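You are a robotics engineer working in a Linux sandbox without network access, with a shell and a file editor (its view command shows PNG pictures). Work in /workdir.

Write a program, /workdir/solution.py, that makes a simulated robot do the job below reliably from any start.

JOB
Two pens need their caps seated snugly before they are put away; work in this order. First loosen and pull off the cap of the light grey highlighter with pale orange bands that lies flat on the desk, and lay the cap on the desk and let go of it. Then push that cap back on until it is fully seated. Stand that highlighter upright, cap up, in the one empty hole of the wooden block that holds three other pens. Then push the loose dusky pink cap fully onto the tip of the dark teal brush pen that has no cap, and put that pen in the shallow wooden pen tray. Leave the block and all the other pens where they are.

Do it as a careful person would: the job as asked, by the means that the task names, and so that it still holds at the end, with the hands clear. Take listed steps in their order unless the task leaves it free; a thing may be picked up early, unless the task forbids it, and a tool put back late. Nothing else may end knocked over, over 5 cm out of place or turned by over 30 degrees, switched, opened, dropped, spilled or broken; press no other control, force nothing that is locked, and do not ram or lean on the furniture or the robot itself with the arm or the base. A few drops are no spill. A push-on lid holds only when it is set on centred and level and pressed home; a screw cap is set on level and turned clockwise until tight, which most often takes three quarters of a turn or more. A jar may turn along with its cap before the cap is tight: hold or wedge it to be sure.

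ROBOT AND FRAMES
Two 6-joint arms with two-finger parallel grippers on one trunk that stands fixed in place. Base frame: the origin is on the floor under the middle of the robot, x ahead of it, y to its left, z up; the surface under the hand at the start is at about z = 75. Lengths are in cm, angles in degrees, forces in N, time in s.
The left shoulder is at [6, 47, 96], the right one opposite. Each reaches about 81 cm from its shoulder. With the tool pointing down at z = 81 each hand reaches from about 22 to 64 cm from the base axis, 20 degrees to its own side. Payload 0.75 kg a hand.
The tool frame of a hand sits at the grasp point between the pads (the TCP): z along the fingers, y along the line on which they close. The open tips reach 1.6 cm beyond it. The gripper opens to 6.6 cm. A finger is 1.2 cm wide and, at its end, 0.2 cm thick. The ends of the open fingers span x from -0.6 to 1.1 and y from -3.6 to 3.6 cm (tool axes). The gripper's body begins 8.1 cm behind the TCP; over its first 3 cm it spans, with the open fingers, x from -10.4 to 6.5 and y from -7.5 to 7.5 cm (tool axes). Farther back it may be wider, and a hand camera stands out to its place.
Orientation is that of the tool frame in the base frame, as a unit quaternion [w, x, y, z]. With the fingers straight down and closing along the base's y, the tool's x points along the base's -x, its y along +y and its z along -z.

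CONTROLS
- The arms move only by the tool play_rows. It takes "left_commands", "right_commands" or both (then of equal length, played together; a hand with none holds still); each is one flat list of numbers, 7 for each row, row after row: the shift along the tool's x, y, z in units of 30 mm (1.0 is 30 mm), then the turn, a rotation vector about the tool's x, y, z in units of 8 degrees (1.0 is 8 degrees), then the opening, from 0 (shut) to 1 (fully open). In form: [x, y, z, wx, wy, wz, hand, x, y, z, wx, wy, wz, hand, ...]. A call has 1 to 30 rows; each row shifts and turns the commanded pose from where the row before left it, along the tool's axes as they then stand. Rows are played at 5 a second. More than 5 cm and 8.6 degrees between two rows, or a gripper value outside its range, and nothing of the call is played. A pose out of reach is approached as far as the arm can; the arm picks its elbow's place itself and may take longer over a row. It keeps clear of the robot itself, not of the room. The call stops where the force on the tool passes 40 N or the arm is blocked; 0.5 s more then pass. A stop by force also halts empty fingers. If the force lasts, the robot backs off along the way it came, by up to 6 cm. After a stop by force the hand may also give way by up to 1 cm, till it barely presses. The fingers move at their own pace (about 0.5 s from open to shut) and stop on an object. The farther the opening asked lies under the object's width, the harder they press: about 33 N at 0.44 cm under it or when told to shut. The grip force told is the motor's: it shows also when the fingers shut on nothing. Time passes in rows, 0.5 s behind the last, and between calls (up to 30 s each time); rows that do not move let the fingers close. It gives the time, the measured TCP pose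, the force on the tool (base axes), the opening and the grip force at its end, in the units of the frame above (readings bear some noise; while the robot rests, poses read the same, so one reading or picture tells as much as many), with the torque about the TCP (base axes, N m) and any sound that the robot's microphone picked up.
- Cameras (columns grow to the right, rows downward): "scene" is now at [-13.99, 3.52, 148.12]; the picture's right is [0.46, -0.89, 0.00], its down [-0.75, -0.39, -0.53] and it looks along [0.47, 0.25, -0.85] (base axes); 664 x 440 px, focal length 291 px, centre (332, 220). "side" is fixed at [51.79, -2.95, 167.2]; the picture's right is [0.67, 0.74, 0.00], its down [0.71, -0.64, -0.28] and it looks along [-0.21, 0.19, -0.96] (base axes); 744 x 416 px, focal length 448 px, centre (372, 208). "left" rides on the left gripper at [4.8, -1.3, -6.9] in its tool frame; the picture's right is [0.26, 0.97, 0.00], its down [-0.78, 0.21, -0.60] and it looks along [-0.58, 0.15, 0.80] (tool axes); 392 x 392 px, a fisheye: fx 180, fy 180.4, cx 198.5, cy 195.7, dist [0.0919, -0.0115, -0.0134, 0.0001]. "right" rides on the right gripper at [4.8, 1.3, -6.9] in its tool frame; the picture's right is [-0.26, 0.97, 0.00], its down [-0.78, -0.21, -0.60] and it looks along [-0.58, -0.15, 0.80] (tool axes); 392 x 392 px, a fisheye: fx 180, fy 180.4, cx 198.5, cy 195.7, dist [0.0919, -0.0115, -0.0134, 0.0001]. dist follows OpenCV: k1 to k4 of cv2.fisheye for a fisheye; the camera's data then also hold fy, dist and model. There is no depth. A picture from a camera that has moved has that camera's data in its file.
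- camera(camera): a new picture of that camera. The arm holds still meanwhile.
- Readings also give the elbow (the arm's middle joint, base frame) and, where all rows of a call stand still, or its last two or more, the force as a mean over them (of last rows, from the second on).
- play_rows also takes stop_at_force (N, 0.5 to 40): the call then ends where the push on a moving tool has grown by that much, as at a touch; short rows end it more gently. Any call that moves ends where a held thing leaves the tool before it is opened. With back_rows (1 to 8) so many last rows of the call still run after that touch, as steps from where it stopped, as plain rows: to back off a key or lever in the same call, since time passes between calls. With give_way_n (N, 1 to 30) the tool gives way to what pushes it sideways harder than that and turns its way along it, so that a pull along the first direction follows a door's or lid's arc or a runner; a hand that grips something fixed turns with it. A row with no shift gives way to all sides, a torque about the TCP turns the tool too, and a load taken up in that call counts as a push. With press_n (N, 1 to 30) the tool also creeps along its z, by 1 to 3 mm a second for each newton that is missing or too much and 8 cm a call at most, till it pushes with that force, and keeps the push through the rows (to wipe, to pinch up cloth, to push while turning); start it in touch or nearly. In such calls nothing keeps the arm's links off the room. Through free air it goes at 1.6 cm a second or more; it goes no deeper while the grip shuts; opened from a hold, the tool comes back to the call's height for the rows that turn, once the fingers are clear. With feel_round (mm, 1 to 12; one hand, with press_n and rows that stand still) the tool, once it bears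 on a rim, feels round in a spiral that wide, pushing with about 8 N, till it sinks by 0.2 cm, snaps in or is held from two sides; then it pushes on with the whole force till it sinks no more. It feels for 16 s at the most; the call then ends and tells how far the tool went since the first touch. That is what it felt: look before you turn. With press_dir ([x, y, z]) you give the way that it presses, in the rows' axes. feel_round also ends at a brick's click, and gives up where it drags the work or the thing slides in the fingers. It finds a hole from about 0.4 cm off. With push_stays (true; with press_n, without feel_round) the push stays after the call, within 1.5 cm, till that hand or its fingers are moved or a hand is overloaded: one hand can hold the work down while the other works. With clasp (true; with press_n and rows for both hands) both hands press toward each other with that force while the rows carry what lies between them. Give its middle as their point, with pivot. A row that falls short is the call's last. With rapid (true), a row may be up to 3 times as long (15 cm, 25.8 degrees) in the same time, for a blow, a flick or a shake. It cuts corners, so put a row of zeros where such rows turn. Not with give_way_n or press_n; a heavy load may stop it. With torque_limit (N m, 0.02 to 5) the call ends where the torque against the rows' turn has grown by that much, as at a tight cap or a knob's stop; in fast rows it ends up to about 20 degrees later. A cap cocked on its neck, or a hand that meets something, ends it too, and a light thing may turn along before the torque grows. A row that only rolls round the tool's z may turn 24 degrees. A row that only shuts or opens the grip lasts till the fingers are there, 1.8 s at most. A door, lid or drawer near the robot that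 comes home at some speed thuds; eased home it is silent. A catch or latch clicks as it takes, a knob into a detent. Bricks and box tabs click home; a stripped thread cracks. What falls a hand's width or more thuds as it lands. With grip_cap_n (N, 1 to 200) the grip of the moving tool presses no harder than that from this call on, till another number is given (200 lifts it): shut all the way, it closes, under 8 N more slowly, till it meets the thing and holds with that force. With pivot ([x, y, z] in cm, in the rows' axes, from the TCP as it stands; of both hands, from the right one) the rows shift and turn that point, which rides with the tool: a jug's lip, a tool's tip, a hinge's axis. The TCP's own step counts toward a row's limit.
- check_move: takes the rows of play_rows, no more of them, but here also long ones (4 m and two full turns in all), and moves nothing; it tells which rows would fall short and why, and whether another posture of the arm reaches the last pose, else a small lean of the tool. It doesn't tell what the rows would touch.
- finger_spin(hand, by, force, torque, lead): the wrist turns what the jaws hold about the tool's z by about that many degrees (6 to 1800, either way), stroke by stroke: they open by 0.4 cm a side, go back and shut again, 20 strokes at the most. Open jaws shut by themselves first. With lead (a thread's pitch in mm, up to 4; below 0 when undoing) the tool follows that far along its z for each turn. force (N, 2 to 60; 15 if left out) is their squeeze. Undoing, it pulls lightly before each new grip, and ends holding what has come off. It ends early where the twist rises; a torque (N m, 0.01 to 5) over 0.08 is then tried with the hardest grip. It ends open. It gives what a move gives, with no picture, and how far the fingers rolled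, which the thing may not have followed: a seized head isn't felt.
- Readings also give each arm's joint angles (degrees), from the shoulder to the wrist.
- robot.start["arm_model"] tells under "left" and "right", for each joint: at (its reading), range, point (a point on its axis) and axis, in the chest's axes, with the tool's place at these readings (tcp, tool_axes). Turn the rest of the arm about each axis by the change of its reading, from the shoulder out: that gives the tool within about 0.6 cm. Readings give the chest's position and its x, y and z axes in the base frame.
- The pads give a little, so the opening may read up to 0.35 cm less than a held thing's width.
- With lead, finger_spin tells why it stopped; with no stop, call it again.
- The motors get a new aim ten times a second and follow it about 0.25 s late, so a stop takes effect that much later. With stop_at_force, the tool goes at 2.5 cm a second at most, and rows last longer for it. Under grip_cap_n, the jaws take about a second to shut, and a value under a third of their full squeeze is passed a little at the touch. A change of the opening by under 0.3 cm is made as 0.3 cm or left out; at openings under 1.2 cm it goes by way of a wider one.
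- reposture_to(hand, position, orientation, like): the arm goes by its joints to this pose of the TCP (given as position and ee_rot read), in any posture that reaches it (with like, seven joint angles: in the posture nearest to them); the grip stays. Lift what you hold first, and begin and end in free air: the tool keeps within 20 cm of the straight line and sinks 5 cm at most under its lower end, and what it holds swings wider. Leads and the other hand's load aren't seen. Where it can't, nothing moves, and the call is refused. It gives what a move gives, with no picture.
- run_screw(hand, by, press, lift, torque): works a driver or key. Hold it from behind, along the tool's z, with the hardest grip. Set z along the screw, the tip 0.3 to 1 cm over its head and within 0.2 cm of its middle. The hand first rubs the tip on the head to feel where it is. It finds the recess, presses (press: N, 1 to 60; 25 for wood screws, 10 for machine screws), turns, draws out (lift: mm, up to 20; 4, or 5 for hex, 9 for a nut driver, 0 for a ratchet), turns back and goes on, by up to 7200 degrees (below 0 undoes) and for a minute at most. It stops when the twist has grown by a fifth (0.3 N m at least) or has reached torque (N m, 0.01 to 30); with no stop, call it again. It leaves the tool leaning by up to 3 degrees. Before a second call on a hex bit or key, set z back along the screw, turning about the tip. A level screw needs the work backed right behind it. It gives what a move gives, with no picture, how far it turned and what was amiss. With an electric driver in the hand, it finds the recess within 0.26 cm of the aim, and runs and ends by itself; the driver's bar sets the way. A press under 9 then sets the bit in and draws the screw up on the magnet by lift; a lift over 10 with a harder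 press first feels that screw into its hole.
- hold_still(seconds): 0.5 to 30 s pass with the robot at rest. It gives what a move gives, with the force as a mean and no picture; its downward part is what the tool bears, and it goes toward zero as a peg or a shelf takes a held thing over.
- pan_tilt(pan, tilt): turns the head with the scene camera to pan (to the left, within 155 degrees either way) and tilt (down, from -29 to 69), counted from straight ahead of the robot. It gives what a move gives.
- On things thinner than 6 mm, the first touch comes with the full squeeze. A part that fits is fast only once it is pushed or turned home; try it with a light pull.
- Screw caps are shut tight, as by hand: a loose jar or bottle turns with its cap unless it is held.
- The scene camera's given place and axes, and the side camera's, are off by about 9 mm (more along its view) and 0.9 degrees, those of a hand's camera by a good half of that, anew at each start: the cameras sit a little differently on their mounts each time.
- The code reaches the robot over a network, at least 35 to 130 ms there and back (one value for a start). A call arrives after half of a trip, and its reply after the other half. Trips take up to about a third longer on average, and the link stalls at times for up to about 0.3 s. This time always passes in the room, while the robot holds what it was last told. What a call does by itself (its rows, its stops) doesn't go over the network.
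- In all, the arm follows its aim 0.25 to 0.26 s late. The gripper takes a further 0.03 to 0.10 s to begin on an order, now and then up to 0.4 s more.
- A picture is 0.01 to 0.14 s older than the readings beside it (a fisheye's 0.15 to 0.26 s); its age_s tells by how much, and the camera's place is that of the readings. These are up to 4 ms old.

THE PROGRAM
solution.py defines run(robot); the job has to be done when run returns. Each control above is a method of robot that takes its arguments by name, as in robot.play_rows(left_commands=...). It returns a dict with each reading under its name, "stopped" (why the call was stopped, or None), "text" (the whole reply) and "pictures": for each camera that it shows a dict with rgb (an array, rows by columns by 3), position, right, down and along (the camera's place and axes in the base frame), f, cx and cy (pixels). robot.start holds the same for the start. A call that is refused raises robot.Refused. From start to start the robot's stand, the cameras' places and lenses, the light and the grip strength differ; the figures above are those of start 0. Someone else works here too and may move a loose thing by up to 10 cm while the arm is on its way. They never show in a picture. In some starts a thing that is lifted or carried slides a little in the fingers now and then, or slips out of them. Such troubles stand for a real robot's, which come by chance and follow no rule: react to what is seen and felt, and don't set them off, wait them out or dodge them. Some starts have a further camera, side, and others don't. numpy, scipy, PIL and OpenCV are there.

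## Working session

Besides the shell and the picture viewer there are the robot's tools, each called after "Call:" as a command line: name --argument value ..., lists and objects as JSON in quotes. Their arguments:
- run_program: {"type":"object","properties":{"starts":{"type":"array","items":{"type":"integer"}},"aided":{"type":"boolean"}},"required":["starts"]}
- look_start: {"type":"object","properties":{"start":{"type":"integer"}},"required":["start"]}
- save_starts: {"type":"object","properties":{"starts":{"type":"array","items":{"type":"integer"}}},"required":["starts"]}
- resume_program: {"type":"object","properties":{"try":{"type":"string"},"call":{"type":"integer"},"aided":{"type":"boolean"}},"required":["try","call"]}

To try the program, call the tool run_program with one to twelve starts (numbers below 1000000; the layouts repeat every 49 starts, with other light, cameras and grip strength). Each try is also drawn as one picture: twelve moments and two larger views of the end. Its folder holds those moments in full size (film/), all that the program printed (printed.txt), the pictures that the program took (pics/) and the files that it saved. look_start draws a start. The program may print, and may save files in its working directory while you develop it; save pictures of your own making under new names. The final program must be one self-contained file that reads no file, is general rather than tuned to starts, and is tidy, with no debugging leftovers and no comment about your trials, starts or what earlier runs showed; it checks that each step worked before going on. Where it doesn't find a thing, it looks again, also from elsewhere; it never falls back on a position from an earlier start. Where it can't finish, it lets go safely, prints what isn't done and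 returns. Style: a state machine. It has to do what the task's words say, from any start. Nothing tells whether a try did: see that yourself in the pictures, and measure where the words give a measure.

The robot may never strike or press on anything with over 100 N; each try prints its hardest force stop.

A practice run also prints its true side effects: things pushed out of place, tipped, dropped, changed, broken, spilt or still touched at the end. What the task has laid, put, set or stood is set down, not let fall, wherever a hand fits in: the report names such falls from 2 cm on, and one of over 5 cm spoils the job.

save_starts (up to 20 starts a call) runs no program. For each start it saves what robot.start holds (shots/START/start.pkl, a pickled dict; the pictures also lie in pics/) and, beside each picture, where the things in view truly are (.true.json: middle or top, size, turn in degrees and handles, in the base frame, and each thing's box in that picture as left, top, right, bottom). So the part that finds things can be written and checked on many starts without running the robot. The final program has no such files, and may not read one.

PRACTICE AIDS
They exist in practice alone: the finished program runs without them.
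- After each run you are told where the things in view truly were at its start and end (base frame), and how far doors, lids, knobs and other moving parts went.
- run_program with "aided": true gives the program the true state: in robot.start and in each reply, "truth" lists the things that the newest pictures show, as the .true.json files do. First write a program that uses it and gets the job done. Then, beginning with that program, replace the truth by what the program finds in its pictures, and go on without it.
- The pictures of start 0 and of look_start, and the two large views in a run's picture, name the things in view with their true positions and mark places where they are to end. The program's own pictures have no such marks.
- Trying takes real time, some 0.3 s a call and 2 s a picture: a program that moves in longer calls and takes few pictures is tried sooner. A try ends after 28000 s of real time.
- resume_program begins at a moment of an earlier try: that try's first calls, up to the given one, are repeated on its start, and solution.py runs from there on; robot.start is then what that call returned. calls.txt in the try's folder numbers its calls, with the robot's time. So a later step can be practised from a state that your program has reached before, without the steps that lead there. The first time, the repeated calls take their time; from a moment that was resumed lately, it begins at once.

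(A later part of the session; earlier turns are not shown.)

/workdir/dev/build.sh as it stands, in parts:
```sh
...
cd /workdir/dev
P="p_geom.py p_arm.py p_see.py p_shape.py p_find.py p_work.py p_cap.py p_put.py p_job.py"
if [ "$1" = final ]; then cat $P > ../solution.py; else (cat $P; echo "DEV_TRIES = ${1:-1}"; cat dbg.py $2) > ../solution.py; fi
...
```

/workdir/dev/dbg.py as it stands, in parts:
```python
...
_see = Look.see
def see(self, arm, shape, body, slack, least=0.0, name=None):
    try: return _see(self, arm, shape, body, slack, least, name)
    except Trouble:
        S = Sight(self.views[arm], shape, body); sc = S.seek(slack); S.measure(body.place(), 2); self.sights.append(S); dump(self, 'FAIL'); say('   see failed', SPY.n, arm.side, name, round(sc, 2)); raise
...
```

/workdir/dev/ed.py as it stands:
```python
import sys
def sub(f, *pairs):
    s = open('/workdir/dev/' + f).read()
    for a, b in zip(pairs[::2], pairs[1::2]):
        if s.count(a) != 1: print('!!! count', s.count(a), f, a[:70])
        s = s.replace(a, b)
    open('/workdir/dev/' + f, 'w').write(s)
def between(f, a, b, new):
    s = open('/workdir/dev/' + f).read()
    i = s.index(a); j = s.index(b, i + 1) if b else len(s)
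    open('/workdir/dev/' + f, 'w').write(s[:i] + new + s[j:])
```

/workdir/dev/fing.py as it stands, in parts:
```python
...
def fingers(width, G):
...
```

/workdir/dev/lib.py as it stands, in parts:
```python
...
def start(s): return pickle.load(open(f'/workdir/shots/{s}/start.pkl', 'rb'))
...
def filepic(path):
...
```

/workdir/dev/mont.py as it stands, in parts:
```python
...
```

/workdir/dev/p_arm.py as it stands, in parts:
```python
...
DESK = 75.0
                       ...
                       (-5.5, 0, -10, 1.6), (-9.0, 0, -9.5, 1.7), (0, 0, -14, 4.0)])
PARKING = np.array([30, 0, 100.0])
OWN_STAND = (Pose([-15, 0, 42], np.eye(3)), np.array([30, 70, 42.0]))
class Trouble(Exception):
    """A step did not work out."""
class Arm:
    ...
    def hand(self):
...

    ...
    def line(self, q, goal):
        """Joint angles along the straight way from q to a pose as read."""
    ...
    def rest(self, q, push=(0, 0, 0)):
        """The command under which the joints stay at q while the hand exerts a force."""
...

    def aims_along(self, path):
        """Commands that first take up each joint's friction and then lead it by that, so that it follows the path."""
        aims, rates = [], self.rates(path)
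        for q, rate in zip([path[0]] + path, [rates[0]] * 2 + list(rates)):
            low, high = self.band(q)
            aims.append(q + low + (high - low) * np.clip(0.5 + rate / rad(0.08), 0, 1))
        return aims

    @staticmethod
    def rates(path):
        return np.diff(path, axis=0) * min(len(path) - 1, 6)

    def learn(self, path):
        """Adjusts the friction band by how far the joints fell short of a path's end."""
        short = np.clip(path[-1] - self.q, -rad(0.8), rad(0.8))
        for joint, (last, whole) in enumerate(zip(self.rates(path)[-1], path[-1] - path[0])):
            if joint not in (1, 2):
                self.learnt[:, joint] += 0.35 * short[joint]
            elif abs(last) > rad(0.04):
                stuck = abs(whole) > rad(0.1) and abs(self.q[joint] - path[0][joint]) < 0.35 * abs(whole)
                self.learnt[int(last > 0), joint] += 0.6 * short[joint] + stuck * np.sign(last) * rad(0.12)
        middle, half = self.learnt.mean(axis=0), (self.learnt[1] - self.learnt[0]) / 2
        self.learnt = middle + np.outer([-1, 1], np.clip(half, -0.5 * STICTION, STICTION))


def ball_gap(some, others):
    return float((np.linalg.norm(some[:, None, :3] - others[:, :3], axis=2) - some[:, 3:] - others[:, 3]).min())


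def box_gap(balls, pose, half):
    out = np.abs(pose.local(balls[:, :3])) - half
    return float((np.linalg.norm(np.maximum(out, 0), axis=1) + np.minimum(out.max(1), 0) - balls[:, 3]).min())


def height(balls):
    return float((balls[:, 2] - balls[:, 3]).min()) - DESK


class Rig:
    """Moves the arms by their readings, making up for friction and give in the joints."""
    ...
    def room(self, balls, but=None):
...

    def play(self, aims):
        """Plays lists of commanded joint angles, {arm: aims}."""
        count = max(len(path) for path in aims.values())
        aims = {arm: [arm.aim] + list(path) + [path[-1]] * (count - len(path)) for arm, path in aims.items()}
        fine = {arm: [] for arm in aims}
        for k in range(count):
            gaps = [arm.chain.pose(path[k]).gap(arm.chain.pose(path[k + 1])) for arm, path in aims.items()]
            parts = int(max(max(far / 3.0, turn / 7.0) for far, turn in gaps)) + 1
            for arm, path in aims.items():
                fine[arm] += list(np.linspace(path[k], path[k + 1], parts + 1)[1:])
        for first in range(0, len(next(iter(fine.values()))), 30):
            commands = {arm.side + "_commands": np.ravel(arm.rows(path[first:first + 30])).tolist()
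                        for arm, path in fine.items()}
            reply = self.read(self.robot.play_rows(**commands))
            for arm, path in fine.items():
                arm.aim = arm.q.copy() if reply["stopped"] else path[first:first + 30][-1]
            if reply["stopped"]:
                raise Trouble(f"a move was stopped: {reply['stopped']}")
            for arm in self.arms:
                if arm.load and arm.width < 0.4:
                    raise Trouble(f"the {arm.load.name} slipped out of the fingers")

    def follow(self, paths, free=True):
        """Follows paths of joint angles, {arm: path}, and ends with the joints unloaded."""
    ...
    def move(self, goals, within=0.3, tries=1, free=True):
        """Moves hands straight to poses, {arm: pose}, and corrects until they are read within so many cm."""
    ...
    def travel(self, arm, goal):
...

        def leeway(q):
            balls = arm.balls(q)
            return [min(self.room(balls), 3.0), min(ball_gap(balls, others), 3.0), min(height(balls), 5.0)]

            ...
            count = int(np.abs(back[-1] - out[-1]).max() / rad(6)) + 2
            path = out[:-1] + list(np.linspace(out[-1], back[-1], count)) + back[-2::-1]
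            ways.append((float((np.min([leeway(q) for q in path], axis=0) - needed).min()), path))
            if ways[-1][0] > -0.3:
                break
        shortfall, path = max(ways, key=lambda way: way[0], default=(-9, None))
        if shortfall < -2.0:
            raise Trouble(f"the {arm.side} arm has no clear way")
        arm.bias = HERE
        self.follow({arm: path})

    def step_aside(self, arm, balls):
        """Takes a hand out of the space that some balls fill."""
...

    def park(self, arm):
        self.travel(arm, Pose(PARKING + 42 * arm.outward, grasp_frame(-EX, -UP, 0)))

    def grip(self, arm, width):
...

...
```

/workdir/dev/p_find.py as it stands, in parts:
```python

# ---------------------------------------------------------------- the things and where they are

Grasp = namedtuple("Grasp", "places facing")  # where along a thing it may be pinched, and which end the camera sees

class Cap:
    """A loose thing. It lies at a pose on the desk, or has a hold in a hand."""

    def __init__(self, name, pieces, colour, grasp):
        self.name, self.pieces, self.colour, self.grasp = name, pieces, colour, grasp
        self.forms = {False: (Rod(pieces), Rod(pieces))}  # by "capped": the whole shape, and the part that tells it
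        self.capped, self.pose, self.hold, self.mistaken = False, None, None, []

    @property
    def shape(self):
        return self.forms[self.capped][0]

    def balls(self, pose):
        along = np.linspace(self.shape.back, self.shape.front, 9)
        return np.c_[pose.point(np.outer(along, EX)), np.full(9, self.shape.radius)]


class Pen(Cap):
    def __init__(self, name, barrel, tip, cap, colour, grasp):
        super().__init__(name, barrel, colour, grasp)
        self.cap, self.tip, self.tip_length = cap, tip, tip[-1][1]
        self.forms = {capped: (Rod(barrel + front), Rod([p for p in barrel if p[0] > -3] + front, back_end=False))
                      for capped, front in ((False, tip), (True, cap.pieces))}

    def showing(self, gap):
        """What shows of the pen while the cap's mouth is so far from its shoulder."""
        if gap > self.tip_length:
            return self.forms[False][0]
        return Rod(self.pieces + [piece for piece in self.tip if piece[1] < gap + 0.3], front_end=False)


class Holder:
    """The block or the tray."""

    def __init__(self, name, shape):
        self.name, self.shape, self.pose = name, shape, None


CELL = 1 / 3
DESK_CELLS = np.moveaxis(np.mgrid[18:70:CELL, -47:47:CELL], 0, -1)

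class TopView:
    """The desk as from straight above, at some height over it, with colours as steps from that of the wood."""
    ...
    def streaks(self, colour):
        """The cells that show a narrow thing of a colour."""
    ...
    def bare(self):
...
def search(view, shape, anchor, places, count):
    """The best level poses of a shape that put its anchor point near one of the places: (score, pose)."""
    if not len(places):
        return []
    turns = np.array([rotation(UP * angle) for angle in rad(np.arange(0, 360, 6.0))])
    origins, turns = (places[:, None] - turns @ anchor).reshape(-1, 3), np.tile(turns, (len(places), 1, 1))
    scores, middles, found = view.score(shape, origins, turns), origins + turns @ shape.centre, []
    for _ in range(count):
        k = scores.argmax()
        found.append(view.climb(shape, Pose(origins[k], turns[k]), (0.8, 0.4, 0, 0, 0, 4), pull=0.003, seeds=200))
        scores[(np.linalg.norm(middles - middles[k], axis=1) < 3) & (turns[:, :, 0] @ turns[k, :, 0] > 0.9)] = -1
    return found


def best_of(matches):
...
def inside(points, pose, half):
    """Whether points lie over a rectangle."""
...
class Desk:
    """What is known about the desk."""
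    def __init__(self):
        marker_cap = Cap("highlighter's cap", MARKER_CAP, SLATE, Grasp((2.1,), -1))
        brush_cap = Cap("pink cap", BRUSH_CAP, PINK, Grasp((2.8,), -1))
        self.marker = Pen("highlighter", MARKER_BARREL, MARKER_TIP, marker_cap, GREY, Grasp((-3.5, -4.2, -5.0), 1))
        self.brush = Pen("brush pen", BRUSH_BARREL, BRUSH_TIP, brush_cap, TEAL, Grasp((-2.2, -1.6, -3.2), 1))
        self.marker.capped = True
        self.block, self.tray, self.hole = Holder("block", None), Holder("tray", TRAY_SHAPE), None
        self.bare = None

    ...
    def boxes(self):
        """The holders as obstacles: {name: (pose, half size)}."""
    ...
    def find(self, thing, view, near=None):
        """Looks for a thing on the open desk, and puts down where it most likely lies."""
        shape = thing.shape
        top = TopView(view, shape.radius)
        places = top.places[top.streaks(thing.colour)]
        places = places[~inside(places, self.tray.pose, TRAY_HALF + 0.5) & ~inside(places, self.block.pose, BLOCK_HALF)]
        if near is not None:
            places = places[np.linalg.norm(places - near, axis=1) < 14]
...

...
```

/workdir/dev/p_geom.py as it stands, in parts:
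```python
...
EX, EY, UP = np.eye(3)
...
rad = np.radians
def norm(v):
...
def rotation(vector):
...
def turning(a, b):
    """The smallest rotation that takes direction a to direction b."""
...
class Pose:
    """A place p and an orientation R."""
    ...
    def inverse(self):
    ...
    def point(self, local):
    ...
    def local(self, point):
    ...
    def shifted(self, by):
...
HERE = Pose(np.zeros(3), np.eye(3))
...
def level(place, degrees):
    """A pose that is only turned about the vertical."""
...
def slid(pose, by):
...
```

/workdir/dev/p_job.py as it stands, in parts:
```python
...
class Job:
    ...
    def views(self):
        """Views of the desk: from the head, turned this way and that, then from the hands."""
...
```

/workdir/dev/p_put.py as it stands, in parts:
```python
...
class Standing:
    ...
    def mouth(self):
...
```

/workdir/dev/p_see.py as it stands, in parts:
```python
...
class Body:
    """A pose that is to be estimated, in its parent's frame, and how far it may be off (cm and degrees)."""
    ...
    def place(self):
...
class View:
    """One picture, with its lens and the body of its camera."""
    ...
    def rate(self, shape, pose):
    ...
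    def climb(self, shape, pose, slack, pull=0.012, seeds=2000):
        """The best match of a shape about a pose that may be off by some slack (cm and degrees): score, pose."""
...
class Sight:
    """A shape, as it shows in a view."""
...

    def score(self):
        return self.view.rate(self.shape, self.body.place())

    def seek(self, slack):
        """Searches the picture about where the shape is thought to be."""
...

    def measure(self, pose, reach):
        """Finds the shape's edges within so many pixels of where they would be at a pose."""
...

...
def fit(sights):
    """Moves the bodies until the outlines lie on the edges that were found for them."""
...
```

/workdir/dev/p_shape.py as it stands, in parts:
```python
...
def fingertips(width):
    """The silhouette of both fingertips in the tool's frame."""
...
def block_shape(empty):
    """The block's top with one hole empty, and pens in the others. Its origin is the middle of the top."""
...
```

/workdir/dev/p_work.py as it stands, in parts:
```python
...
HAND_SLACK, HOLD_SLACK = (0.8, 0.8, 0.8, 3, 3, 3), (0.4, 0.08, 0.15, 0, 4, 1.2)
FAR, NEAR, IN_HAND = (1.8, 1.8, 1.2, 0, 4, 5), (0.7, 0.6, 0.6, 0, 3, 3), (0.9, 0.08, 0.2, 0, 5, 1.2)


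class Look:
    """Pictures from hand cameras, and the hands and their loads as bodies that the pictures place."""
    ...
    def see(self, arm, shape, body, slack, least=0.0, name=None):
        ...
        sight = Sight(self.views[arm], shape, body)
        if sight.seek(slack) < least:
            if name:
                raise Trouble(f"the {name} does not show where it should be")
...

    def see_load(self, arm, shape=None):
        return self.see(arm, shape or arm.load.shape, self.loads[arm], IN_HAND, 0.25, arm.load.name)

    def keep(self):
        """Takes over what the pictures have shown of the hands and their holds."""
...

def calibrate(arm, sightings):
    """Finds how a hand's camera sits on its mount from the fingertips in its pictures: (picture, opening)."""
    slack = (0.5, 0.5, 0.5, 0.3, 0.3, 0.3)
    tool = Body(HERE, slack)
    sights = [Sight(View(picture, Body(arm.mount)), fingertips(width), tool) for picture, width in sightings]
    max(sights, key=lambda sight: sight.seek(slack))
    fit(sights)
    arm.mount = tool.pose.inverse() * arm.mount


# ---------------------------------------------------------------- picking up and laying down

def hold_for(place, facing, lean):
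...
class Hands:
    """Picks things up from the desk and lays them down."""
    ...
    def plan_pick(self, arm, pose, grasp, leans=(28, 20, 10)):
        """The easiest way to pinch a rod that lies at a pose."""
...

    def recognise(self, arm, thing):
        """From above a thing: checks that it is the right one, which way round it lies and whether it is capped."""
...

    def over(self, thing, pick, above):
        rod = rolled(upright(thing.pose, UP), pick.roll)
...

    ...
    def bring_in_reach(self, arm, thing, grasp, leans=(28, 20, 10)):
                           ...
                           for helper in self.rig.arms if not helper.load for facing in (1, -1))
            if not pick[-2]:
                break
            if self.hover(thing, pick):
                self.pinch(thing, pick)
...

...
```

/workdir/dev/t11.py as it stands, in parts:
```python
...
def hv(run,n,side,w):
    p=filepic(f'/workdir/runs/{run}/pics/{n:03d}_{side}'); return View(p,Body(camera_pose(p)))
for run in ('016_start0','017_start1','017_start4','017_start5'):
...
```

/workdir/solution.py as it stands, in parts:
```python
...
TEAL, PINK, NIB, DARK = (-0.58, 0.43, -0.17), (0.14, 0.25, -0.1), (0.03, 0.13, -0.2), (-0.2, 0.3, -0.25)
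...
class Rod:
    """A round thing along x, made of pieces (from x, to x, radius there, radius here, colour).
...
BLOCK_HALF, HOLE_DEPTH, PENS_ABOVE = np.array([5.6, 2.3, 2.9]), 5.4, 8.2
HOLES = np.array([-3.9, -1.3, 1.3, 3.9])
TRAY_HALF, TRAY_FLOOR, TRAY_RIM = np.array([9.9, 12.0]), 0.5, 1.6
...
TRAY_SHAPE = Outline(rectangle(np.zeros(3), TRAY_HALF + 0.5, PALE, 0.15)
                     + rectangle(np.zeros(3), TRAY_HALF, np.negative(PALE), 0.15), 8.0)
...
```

```bash
cd /workdir/dev; ls ../runs/016_start0/pics | grep png | tr '\n' ' ' | cut -c1-900; echo; grep -c . ../runs/016_start0/calls.txt; grep camera ../runs/016_start0/calls.txt | tail -3 | cut -c1-150; du -sh ../runs; df -h /workdir | tail -1
```

```text
000_left.png 000_right.png 000_scene.png 000_side.png 002_left.png 005_right.png 007_scene.png 013_right.png 018_right.png 022_right.png 030_right.png 042_right.png 043_left.png 048_right.png 049_left.png 054_right.png 055_left.png 058_right.png 059_left.png 073_right.png 074_left.png 086_left.png 088_left.png 092_left.png 095_left.png 103_left.png 107_right.png 108_left.png 112_right.png 113_left.png 115_right.png 116_left.png 118_right.png 119_left.png 121_right.png 122_left.png 132_right.png 133_left.png 157_right.png 161_right.png 165_right.png 168_right.png 176_right.png 181_left.png 185_left.png 186_right.png 189_left.png 190_right.png 193_left.png 194_right.png 196_left.png 197_right.png 200_left.png 201_right.png 203_left.png 204_right.png 208_left.png 214_scene.png 217_left.png 222_left.png 225_left.png 232_left.png 237_right.png 241_right.png 245_right.png 252_right.png 262_lef

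283
267 469.5 s camera
269 471.7 s camera
281 488.3 s camera
497M	../runs
/dev/vda        252G  2.1G   80G   3% /
```

```bash
cd /workdir/dev; cat >> lib.py <<'E'
def picof(run, n):
    calls = [int(l.split()[0]) for l in open(f'/workdir/runs/{run}/calls.txt') if l.split()[-1] == 'camera']
    fs = sorted((f for f in glob.glob(f'/workdir/runs/{run}/pics/*.png') if not os.path.basename(f).startswith('000')), key=lambda f: int(os.path.basename(f).split('_')[0]))
    return filepic(fs[calls.index(n)][:-4])
E
sed -i "s#p=filepic(f'/workdir/runs/{run}/pics/{n:03d}_{side}')#p=picof(run,n)#" t11.py; python t11.py
```

```text
016_start0 264 0.6; 016_start0 281 0.75; block 0.68
017_start1 265 0.48; 017_start1 281 0.56; block 0.65
017_start4 280 0.54; 017_start4 297 0.65; block 0.68
017_start5 280 0.55; 017_start5 297 0.57; block 0.7
tray out far                     [-0.04  0.04  0.04] [0.   0.02 0.03]
tray in far                      [ 0.02 -0.   -0.16] [0.02 0.02 0.06]
tray out near                    [-0.08  0.15  0.16] [0.03 0.05 0.06]
tray in near                     [ 0.02 -0.02 -0.14] [0.01 0.01 0.05]
tray out left                    [-0.04  0.06  0.03] [0.02 0.04 0.  ]
tray in left                     [ 0.02 -0.02 -0.18] [0.01 0.02 0.06]
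tray out right                   [-0.06  0.09  0.09] [0.01 0.01 0.02]
tray in right                    [ 0.04 -0.04 -0.12] [0.02 0.02 0.02]
block 0                          [-0.06  0.09  0.04] [0.   0.01 0.01]
block 1                          [ 0.04 -0.07 -0.24] [0.01 0.01 0.03]
block 2                          [-0.09  0.23 -0.08] [0.02 0.04 0.02]
block 3                          [-0.01  0.1  -0.27] [0.01 0.03 0.02]
block 4                          [-0.03  0.09 -0.23] [0.01 0.02 0.09]
```

```bash
cd /workdir/runs/016_start0; python ../../dev/mont.py 4 0.58 look_155_l.jpg look_163_l.jpg look_169_l.jpg look_176_l.jpg look_155_r.jpg look_163_r.jpg look_169_r.jpg look_172_r.jpg; cd /workdir/dev; cat > t12.py <<'E'
from lib import *
class R: pass
r=R(); r.start=start(0); rig=Rig(r); desk=Desk(); hands=Hands(rig,desk)
for sh in (0,-10):
  desk.block.pose=level((52,8+sh,80.8),90); desk.hole=HOLES[0]; desk.tray.pose=level((33,26+sh,76.6),0); rig.boxes={'stand':OWN_STAND,**desk.boxes()}
  for th,arm,c,h in ((desk.marker,rig.right,(54.2,-3+sh),0),(desk.brush,rig.left,(54,23+sh),180),(desk.brush.cap,rig.right,(35.6,7+sh),180)):
    print(sh,th.name); shape=th.shape; anywhere = shape.centre[0] + np.array([0, -0.25, 0.25]) * (shape.front - shape.back - 2)
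    for dx in (9,6,3,0,-5):
        row=''
        for dy in (9,6,3,0,-3,-6,-9):
            pose=slid(level((c[0]+dx,c[1]+dy,75.55),h),-shape.centre[0])
            if np.hypot(dx,dy)>10.9: row+=' '; continue
            if rig.room(th.balls(pose))<0: row+='#'; continue
            if hands.plan_pick(arm,pose,th.grasp).hold: row+='D'
            elif any(hands.plan_pick(a,pose,Grasp(anywhere,f)).hold for a in rig.arms for f in (1,-1)): row+='h'
            else: row+='.'
        print('   ',f'{dx:3}',row)
E
python t12.py | paste - - - - - -
```

```text
0 highlighter	      9  ..hDD 	      6 ##.DDDD	      3 ##.DDDD	      0 ##.DDDD	     -5 ##DDDDD
0 brush pen	      9  DDhhh 	      6 DDDDDD#	      3 DDDDDD#	      0 DDDDDD#	     -5 #######
0 pink cap	      9  #DDDD 	      6 ##DDDDD	      3 ##DDDDD	      0 ##DDDDD	     -5 ##DDDDD
-10 highlighter	      9  hDDDD 	      6 ##DDDDD	      3 ##hDDDD	      0 ##.DDDD	     -5 ##DDDDD
-10 brush pen	      9  hhhhh 	      6 DDhhhh#	      3 DDDDhh#	      0 DDDDDh#	     -5 #######
-10 pink cap	      9  #DDDD 	      6 ##DDDDD	      3 ##DDDDD	      0 ##DDDDD	     -5 ##DDDDD
```

View /workdir/m.png

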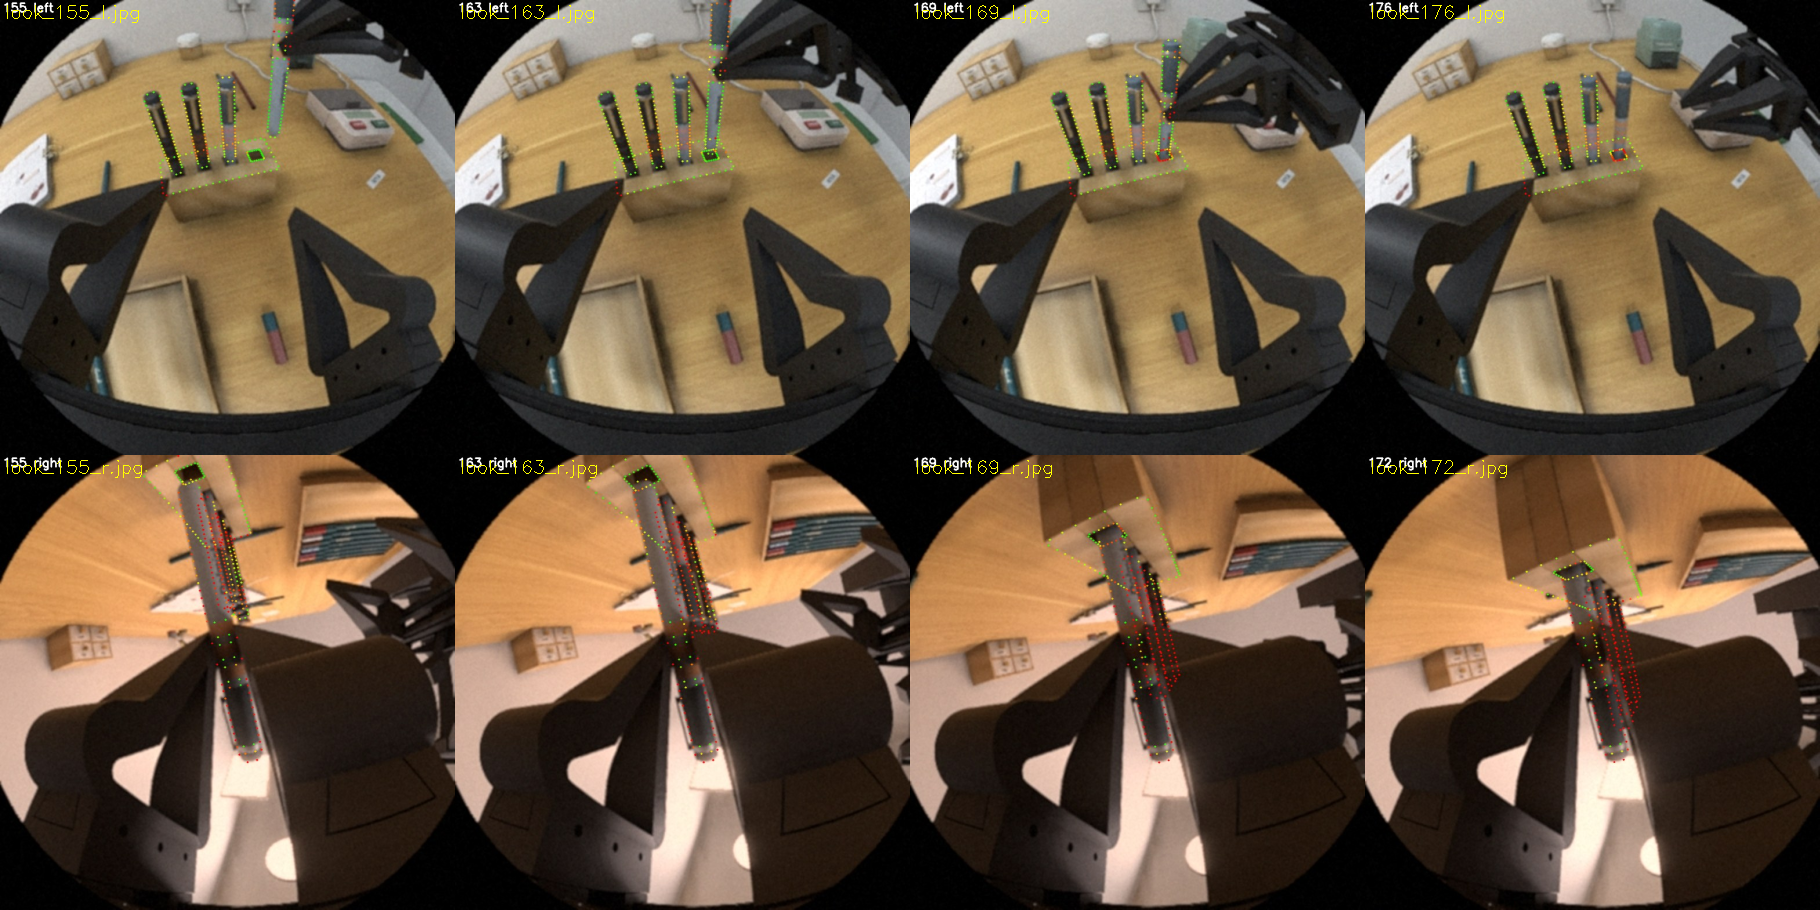

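```bash
cd /workdir/dev; mkdir -p bak1; cp p_*.py dbg.py bak1/; python - <<'E'
from ed import *
# ---- arm
sub('p_arm.py','arm.aim = arm.q.copy() if reply["stopped"] else','arm.aim = arm.rest(arm.q) if reply["stopped"] else')
between('p_arm.py','        def leeway(q):','        arm.bias = HERE\n        self.follow','''        def shortfall(path):
            """By how much a path comes too near anything. Close to its ends it may be as near as they are."""
            balls = [arm.balls(q) for q in path]
            leeway = np.array([(self.room(now), ball_gap(now, others), height(now)) for now in balls])
            gone = np.array([[norm(now[0] - end[0]) for end in (balls[0], balls[-1])] for now in balls])
            needed = np.minimum(leeway[0] + 0.2 * gone[:, :1], leeway[-1] + 0.2 * gone[:, 1:])
            return float((np.minimum(needed, LEEWAY) - leeway).max())

        least, best = np.inf, None
        for lift, aside in DETOURS:
            by = lift * UP + aside * arm.outward
            try:
                out, back = arm.line(arm.q, arm.pose.shifted(by)), arm.line(end, goal.shifted(by))
            except Trouble:
                continue
            count = int(np.abs(back[-1] - out[-1]).max() / rad(6)) + 2
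            path = out[:-1] + list(np.linspace(out[-1], back[-1], count)) + back[-2::-1]
            least, best = min((least, best), (shortfall(path), path), key=lambda way: way[0])
            if least < 0.4:
                break
        if least > 2.5:
            raise Trouble(f"the {arm.side} arm has no clear way")
''')
sub('p_arm.py','self.follow({arm: path})\n\n    def step_aside','self.follow({arm: best})\n\n    def step_aside',
'PARKING = np.array','''LEEWAY = np.array([4.5, 4.0, 5.0])  # to obstacles, to the other arm and to the desk
DETOURS = ((0, 0), (3, 0), (0, 5), (6, 0), (4, 8), (10, 0), (14, 0), (10, 10), (18, 0), (22, 0), (20, 16))  # up, aside
PARKING = np.array''',
'''    def park(self, arm):''','''    def withdraw(self, arm):
        """Draws an empty hand back from whatever may be between its fingers."""
        if height(arm.balls(arm.q)) < 12:
            self.grip(arm, max(6.6 * arm.opening, 2.8))
            self.move({arm: arm.hand.shifted(-5 * arm.hand.R[:, 2])}, free=False)

    def park(self, arm):''')

# ---- find
between('p_find.py','class Cap:','CELL = 1 / 3','''class Cap:
    """A loose thing. It lies at a pose on the desk, or has a hold in a hand."""

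    def __init__(self, name, pieces, colour, grasp):
        self.name, self.pieces, self.colour, self.grasp = name, pieces, colour, grasp
        self.forms = {False: (Rod(pieces), Rod(pieces))}  # by "capped": the whole shape, and the part that tells it
        self.capped, self.in_doubt = False, False
        self.pose = self.hold = None
        self.last_place, self.wrong_places = None, []

    @property
    def shape(self):
        return self.forms[self.capped][0]

    @property
    def middle(self):
        return self.pose.point(self.shape.centre)

    def balls(self, pose):
        along = np.linspace(self.shape.back, self.shape.front, 9)
        return np.c_[pose.point(np.outer(along, EX)), np.full(9, self.shape.radius)]

    def unlikely(self, place):
        """What speaks against the thing's lying at a place, in points of a score."""
        far = 0.0 if self.last_place is None else min(norm((place - self.last_place)[:2]), 30)
        return 0.004 * far + 0.2 * sum(norm(place - wrong) < 3.5 for wrong in self.wrong_places)


class Pen(Cap):
    def __init__(self, name, barrel, tip, cap, colour, grasp):
        super().__init__(name, barrel, colour, grasp)
        self.cap, self.tip, self.tip_length = cap, tip, tip[-1][1]
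        self.forms = {capped: (Rod(barrel + front), Rod([p for p in barrel if p[0] > -3] + front, back_end=False))
                      for capped, front in ((False, tip), (True, cap.pieces))}

    def before_cap(self, gap):
        """What shows of the pen while the cap's mouth is so far from its shoulder."""
        if gap > self.tip_length:
            return self.forms[False][0]
        return Rod(self.pieces + [piece for piece in self.tip if piece[1] < gap + 0.3], front_end=False)

    def above_hole(self, depth):
        """What shows of the pen while its foot is so deep in a hole."""
        start = self.shape.back + max(depth, 0)
        return Rod([(max(p[0], start), *p[1:]) for p in self.shape.pieces if p[1] > start + 0.2], back_end=depth < 0)


class Holder:
    """The block or the tray."""

    def __init__(self, name):
        self.name, self.known = name, False
        self.pose = self.shape = None


''')
between('p_find.py','        self.block, self.tray, self.hole =',None,'''        self.block, self.tray = Holder("block"), Holder("tray")
        self.hole = None  # where along the block its empty hole is
        self.lane = None  # from where to where across the tray its floor is free
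        self.bare = None  # the cells where nothing lies

    def things(self):
        return [self.marker, self.marker.cap, self.brush, self.brush.cap]

    def boxes(self, filled=False):
        """The holders as obstacles: {name: (pose, half size)}."""
        block, pens = self.block.pose, HOLES if filled else HOLES[HOLES != self.hole]
        return {"block": (block.shifted(-BLOCK_HALF[2] * UP), BLOCK_HALF),
                "pens": (slid(block, (pens[0] + pens[-1]) / 2).shifted(UP * PENS_ABOVE / 2),
                         np.array([(pens[-1] - pens[0]) / 2 + 0.7, 0.9, PENS_ABOVE / 2])),
                "tray": (self.tray.pose.shifted(-UP * TRAY_RIM / 2), np.r_[TRAY_HALF + 0.5, TRAY_RIM / 2])}

    def find_block(self, view):
        top = TopView(view, 2 * BLOCK_HALF[2] + 4)
        places, matches = top.places[top.streaks(DARK)], []
        for _, pose in search(view, block_shape(HOLES[0]), np.array([HOLES[-1], 0, 4]), places, 5):
            matches += [(*view.climb(block_shape(hole), slid(pose, shift), (0.4, 0.5, 0, 0, 0, 6), 0.003, 200), hole)
                        for hole, shift in product(HOLES, (0, -2.6))]
        for _, pose, _ in sorted(matches, key=lambda match: match[0])[-1:]:
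            matches += [(*view.climb(block_shape(hole), pose, (1.5, 1.0, 0, 0, 0, 15), 0.001, 4000), hole)
                        for hole in HOLES]
        score, *found = best_of(matches)
        if score > 0.5:
            self.block.pose, self.hole = found
            self.block.shape, self.block.known = block_shape(self.hole), True

    def find_tray(self, view):
        top = TopView(view, TRAY_RIM)
        pens = top.places.reshape(-1, 3)[ndimage.gaussian_filter(top.streaks(TEAL) * 1.0, 4 / CELL).argmax()]
        places = top.places[::2, ::2].reshape(-1, 3)
        score, pose = best_of(search(view, TRAY_SHAPE, np.zeros(3), places[np.linalg.norm(places - pens, axis=1) < 9], 8))
        if score < 0.42:
            return
        floor = pose.local(top.places[inside(top.places, pose, TRAY_HALF - [4, 1.5]) & ~top.bare()])[:, 1]
        counts, steps = np.histogram(floor, np.arange(-TRAY_HALF[1], TRAY_HALF[1] + 0.1, 0.5))
        taken = np.r_[-TRAY_HALF[1], steps[:-1][counts > 2 / CELL ** 2] + 0.25, TRAY_HALF[1]]
        widest = np.diff(taken).argmax()
        self.lane = taken[widest:widest + 2]
        self.tray.pose, self.tray.shape, self.tray.known = pose, TRAY_SHAPE, True

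    def with_other_pens(self, places, margin):
        """Whether places are in the block or, within a margin, in the filled part of the tray."""
        across_tray = self.tray.pose.local(places)[..., 1]
        in_lane = (across_tray > self.lane[0] + margin) & (across_tray < self.lane[1] - margin)
        return (inside(places, self.block.pose, BLOCK_HALF)
                | inside(places, self.tray.pose, TRAY_HALF + margin) & ~in_lane)

    def find(self, thing, view, near=None):
        """Looks for a thing, anywhere or only near a place, and notes where it most likely lies."""
        shape, margin = thing.shape, 0.6 if near is None else 3.0
        top = TopView(view, shape.radius)
        places = top.places[top.streaks(thing.colour)]
        places = places[~self.with_other_pens(places, margin)]
        if near is not None:
            places = places[np.linalg.norm(places - near, axis=1) < 14]
        _, pose = best_of((score - thing.unlikely(pose.point(shape.centre)), pose)
                          for score, pose in search(view, shape, shape.centre, places, 8)
                          if score > 0.33 and not self.with_other_pens(pose.point(shape.centre), margin))
        thing.pose = pose or thing.pose
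        return pose is not None

    def stood(self, block, above=-HOLE_DEPTH):
        """The highlighter upright over the empty hole of a block at a pose, its foot so far over the mouth."""
        return Pose(block.point(self.hole * EX) + (above - self.marker.shape.back) * UP, turning(EX, UP))

    def marker_stands(self, view):
        """Whether a view shows the highlighter in the hole, all the way down and with its cap on."""
        score, block = view.climb(self.block.shape, self.block.pose, (1.5, 1.5, 0.5, 1, 1, 3), 0.004)
        home = self.stood(block)
        shows, pose = view.climb(self.marker.above_hole(HOLE_DEPTH), home, (0.3, 0.2, 0.2, 0, 2, 2))
        return score > 0.35 and shows > 0.4 and norm(pose.p - home.p) < 1.0

    def clearance(self):
        """A function that tells how far points on the desk are from everything else."""
        places = np.dstack([DESK_CELLS, np.full(DESK_CELLS.shape[:2], DESK)])
        free = (self.bare & ~inside(places, self.tray.pose, TRAY_HALF + 0.5)
                & ~inside(places, self.block.pose, BLOCK_HALF + 3))
        for thing in self.things():
            for ball in thing.balls(thing.pose) if thing.pose else []:
                free &= np.linalg.norm(places - ball[:3], axis=-1) > 1.5
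        distance = ndimage.distance_transform_edt(np.pad(free, 1))[1:-1, 1:-1] * CELL
        return lambda points: ndimage.map_coordinates(distance, (points[:, :2] - DESK_CELLS[0, 0]).T / CELL, order=1)
''')
sub('p_find.py','''        return []
    turns =''','''        return []
    places = places[::1 + len(places) // 1000]
    turns =''')

# ---- work
between('p_work.py','def calibrate','# ------','''def calibrate(arm, sightings):
    """Finds how a hand's camera sits on its mount from the fingertips in its pictures: (picture, opening)."""
    slack = (0.5, 0.5, 0.5, 0.3, 0.3, 0.3)
    tool = Body(HERE, slack)
    sights = [Sight(View(picture, Body(arm.mount)), fingertips(width), tool) for picture, width in sightings]
    for sight in sights:
        sight.seek(slack)
    fit(sights)
    arm.mount = tool.pose.inverse() * arm.mount


''')
between('p_work.py','    def recognise','    def over(','''    @staticmethod
    def match(view, thing):
        """The best match of a thing about its pose, either way round: score, capped, pose as thought, pose as seen."""
        matches = []
        for capped, turned in product(thing.forms if thing.in_doubt else [thing.capped], (False, True)):
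            shape, mark = thing.forms[capped]
            thought = thing.pose.turned(rotation(UP * np.pi * turned), thing.middle)
            score, seen = view.climb(shape, thought, FAR)
            matches.append(((score + view.rate(mark, seen)) / 2 - 0.03 * turned, capped, thought, seen))
        return best_of(matches)

    def recognise(self, arm, thing):
        """From above a thing: checks that it is the right one, and finds how it lies."""
        look = Look(self.rig, arm)
        view = look.views[arm]
        score, capped, thought, seen = self.match(view, thing)
        if score < SURE:
            thing.wrong_places.append(thing.middle)
            if self.desk.find(thing, view, thing.middle):
                score, capped, thought, seen = self.match(view, thing)
        if score < SURE:
            raise Trouble(f"the {thing.name} does not lie where it was seen")
        thing.capped, thing.in_doubt, thing.wrong_places = capped, False, []
        body = Body(thought, (1.0, 1.0, 0.03, 0, 0.5, 4))
        look.add(arm, thing.shape, body, seen)
        look.keep()
        thing.pose = body.pose
        thing.last_place = thing.middle

''')
between('p_work.py','    def see(self','    def see_load','''    def add(self, arm, shape, body, seen):
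        """Fits all bodies anew, with a shape that shows in one hand's picture as if it were at a pose."""
        sight = Sight(self.views[arm], shape, body)
        sight.measure(seen, 2.5)
        self.sights.append(sight)
        fit(self.sights)

    def see(self, arm, shape, body, slack, least=0.0, name=None):
        """Looks for a shape about its body, and adds it if it shows so well. One with a name has to."""
        score, seen = self.views[arm].climb(shape, body.place(), slack)
        if score >= least:
            self.add(arm, shape, body, seen)
        elif name:
            raise Trouble(f"the {name} does not show where it should be")
        return score >= least

    def see_holder(self, arm, holder, body, slack):
        holder.known = False
        holder.known = self.see(arm, holder.shape, body, slack, 0.3, holder.name)

''')
sub('p_work.py','''        sight.seek(slack)
''','''        sight.measure(sight.view.climb(sight.shape, HERE, slack)[1], 2.5)
''','''(0.9, 0.08, 0.2, 0, 5, 1.2)
''','''(0.9, 0.08, 0.2, 0, 5, 1.2)
SURE = 0.55  # the share of its outline that a thing has to show before it is picked up
''',
'np.array([0, -0.25, 0.25])','np.array([0, -0.25, 0.25, -0.45, 0.45])',
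'''        shape = thing.shape
        anywhere''','''        if thing.pose is None:
            raise Trouble(f"the {thing.name} has yet to be found")
        shape = thing.shape
        anywhere''',
'''            if not pick[-2]:
                break''','''            if not pick[-2]:
                thing.wrong_places.append(thing.middle)
                break''')
between('p_see.py','    def score(self):\n        return self.view.rate','    def measure(','')
E
grep -n "seek\|\.score()" p_*.py dbg.py lib.py
```

```text
dbg.py:56:    say(f'   look {SPY.n}', [round(S.score(), 2) for S in look.sights])
dbg.py:64:        S = Sight(self.views[arm], shape, body); sc = S.seek(slack); S.measure(body.place(), 2); self.sights.append(S); dump(self, 'FAIL'); say('   see failed', SPY.n, arm.side, name, round(sc, 2)); raise
lib.py:44:        S.seek([.5, .5, .5, .3, .3, .3]); fit([S]); mount.score = S.score(); _cal[s, side] = b.pose.inverse() * m
```

```bash
cd /workdir/dev; ls -la; cat build.sh; wc -l p_*.py dbg.py lib.py
```

```text
total 316
drwxr-xr-x 3 agent agent  4096 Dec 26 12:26 .
drwxr-xr-x 8 agent agent  4096 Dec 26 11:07 ..
-rw-r--r-- 1 agent agent   827 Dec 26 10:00 an1.py
-rw-r--r-- 1 agent agent   619 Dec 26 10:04 an2.py
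-rw-r--r-- 1 agent agent   831 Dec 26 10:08 an3.py
-rw-r--r-- 1 agent agent   900 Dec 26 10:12 an4.py
-rw-r--r-- 1 agent agent   892 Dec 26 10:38 an5.py
-rw-r--r-- 1 agent agent   694 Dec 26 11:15 an6.py
-rw-r--r-- 1 agent agent  1222 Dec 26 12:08 an7.py
-rw-r--r-- 1 agent agent   472 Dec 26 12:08 an8.py
drwxr-xr-x 2 agent agent  4096 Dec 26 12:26 bak1
-rw-r--r-- 1 agent agent  2618 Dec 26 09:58 base.py
-rwxr-xr-x 1 agent agent   307 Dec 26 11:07 build.sh
-rw-r--r-- 1 agent agent  6660 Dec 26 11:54 dbg.py
-rw-r--r-- 1 agent agent  1451 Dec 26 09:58 e1.py
-rw-r--r-- 1 agent agent  1320 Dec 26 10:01 e2.py
-rw-r--r-- 1 agent agent  2841 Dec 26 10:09 e3.py
-rw-r--r-- 1 agent agent  1375 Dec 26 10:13 e4.py
-rw-r--r-- 1 agent agent  3863 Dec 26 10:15 e5.py
-rw-r--r-- 1 agent agent  1704 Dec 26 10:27 e6.py
-rw-r--r-- 1 agent agent  2812 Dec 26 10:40 e7.py
-rw-r--r-- 1 agent agent   449 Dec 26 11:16 ed.py
-rw-r--r-- 1 agent agent  6127 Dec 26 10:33 fing.pkl
-rw-r--r-- 1 agent agent  2277 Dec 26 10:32 fing.py
-rw-r--r-- 1 agent agent   653 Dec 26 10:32 fing2.py
-rw-r--r-- 1 agent agent  2869 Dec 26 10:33 fing3.py
-rw-r--r-- 1 agent agent  1611 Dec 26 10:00 kin.py
-rw-r--r-- 1 agent agent  5240 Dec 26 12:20 lib.py
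-rw-r--r-- 1 agent agent   738 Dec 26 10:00 mont.py
-rw-r--r-- 1 agent agent 10383 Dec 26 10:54 old_see.py
-rw-r--r-- 1 agent agent  4252 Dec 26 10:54 old_shape.py
-rw-r--r-- 1 agent agent 12666 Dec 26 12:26 p_arm.py
-rw-r--r-- 1 agent agent  7368 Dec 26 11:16 p_cap.py
-rw-r--r-- 1 agent agent 10809 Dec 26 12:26 p_find.py
-rw-r--r-- 1 agent agent  6615 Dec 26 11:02 p_geom.py
-rw-r--r-- 1 agent agent  6348 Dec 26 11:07 p_job.py
-rw-r--r-- 1 agent agent  8141 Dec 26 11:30 p_put.py
-rw-r--r-- 1 agent agent 10153 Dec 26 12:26 p_see.py
-rw-r--r-- 1 agent agent  7150 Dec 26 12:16 p_shape.py
-rw-r--r-- 1 agent agent 12316 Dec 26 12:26 p_work.py
-rw-r--r-- 1 agent agent   291 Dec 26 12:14 shifts.json
-rw-r--r-- 1 agent agent   890 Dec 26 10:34 t1.py
-rw-r--r-- 1 agent agent  1615 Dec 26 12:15 t10.py
-rw-r--r-- 1 agent agent  1633 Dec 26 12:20 t11.py
-rw-r--r-- 1 agent agent  1055 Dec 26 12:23 t12.py
-rw-r--r-- 1 agent agent  5774 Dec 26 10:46 t2.out
-rw-r--r-- 1 agent agent  1273 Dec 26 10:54 t2.py
-rw-r--r-- 1 agent agent   798 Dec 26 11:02 t3.py
-rw-r--r-- 1 agent agent  1447 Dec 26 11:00 t4.py
-rw-r--r-- 1 agent agent  1067 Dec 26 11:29 t5.py
-rw-r--r-- 1 agent agent   684 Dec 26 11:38 t6.py
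-rw-r--r-- 1 agent agent   789 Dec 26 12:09 t7.py
-rw-r--r-- 1 agent agent  3458 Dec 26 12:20 t8.out
-rw-r--r-- 1 agent agent  1999 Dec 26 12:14 t8.py
-rw-r--r-- 1 agent agent   448 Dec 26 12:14 t9.py
-rw-r--r-- 1 agent agent   388 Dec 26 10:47 v1.py
-rw-r--r-- 1 agent agent   557 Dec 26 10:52 v2.py
#!/bin/bash
cd /workdir/dev
P="p_geom.py p_arm.py p_see.py p_shape.py p_find.py p_work.py p_cap.py p_put.py p_job.py"
if [ "$1" = final ]; then cat $P > ../solution.py; else (cat $P; echo "DEV_TRIES = ${1:-1}"; cat dbg.py $2) > ../solution.py; fi
python -m py_compile ../solution.py && wc -l ../solution.py
  266 p_arm.py
  146 p_cap.py
  209 p_find.py
  185 p_geom.py
  161 p_job.py
  157 p_put.py
  191 p_see.py
  125 p_shape.py
  255 p_work.py
  110 dbg.py
   75 lib.py
 1880 total
```

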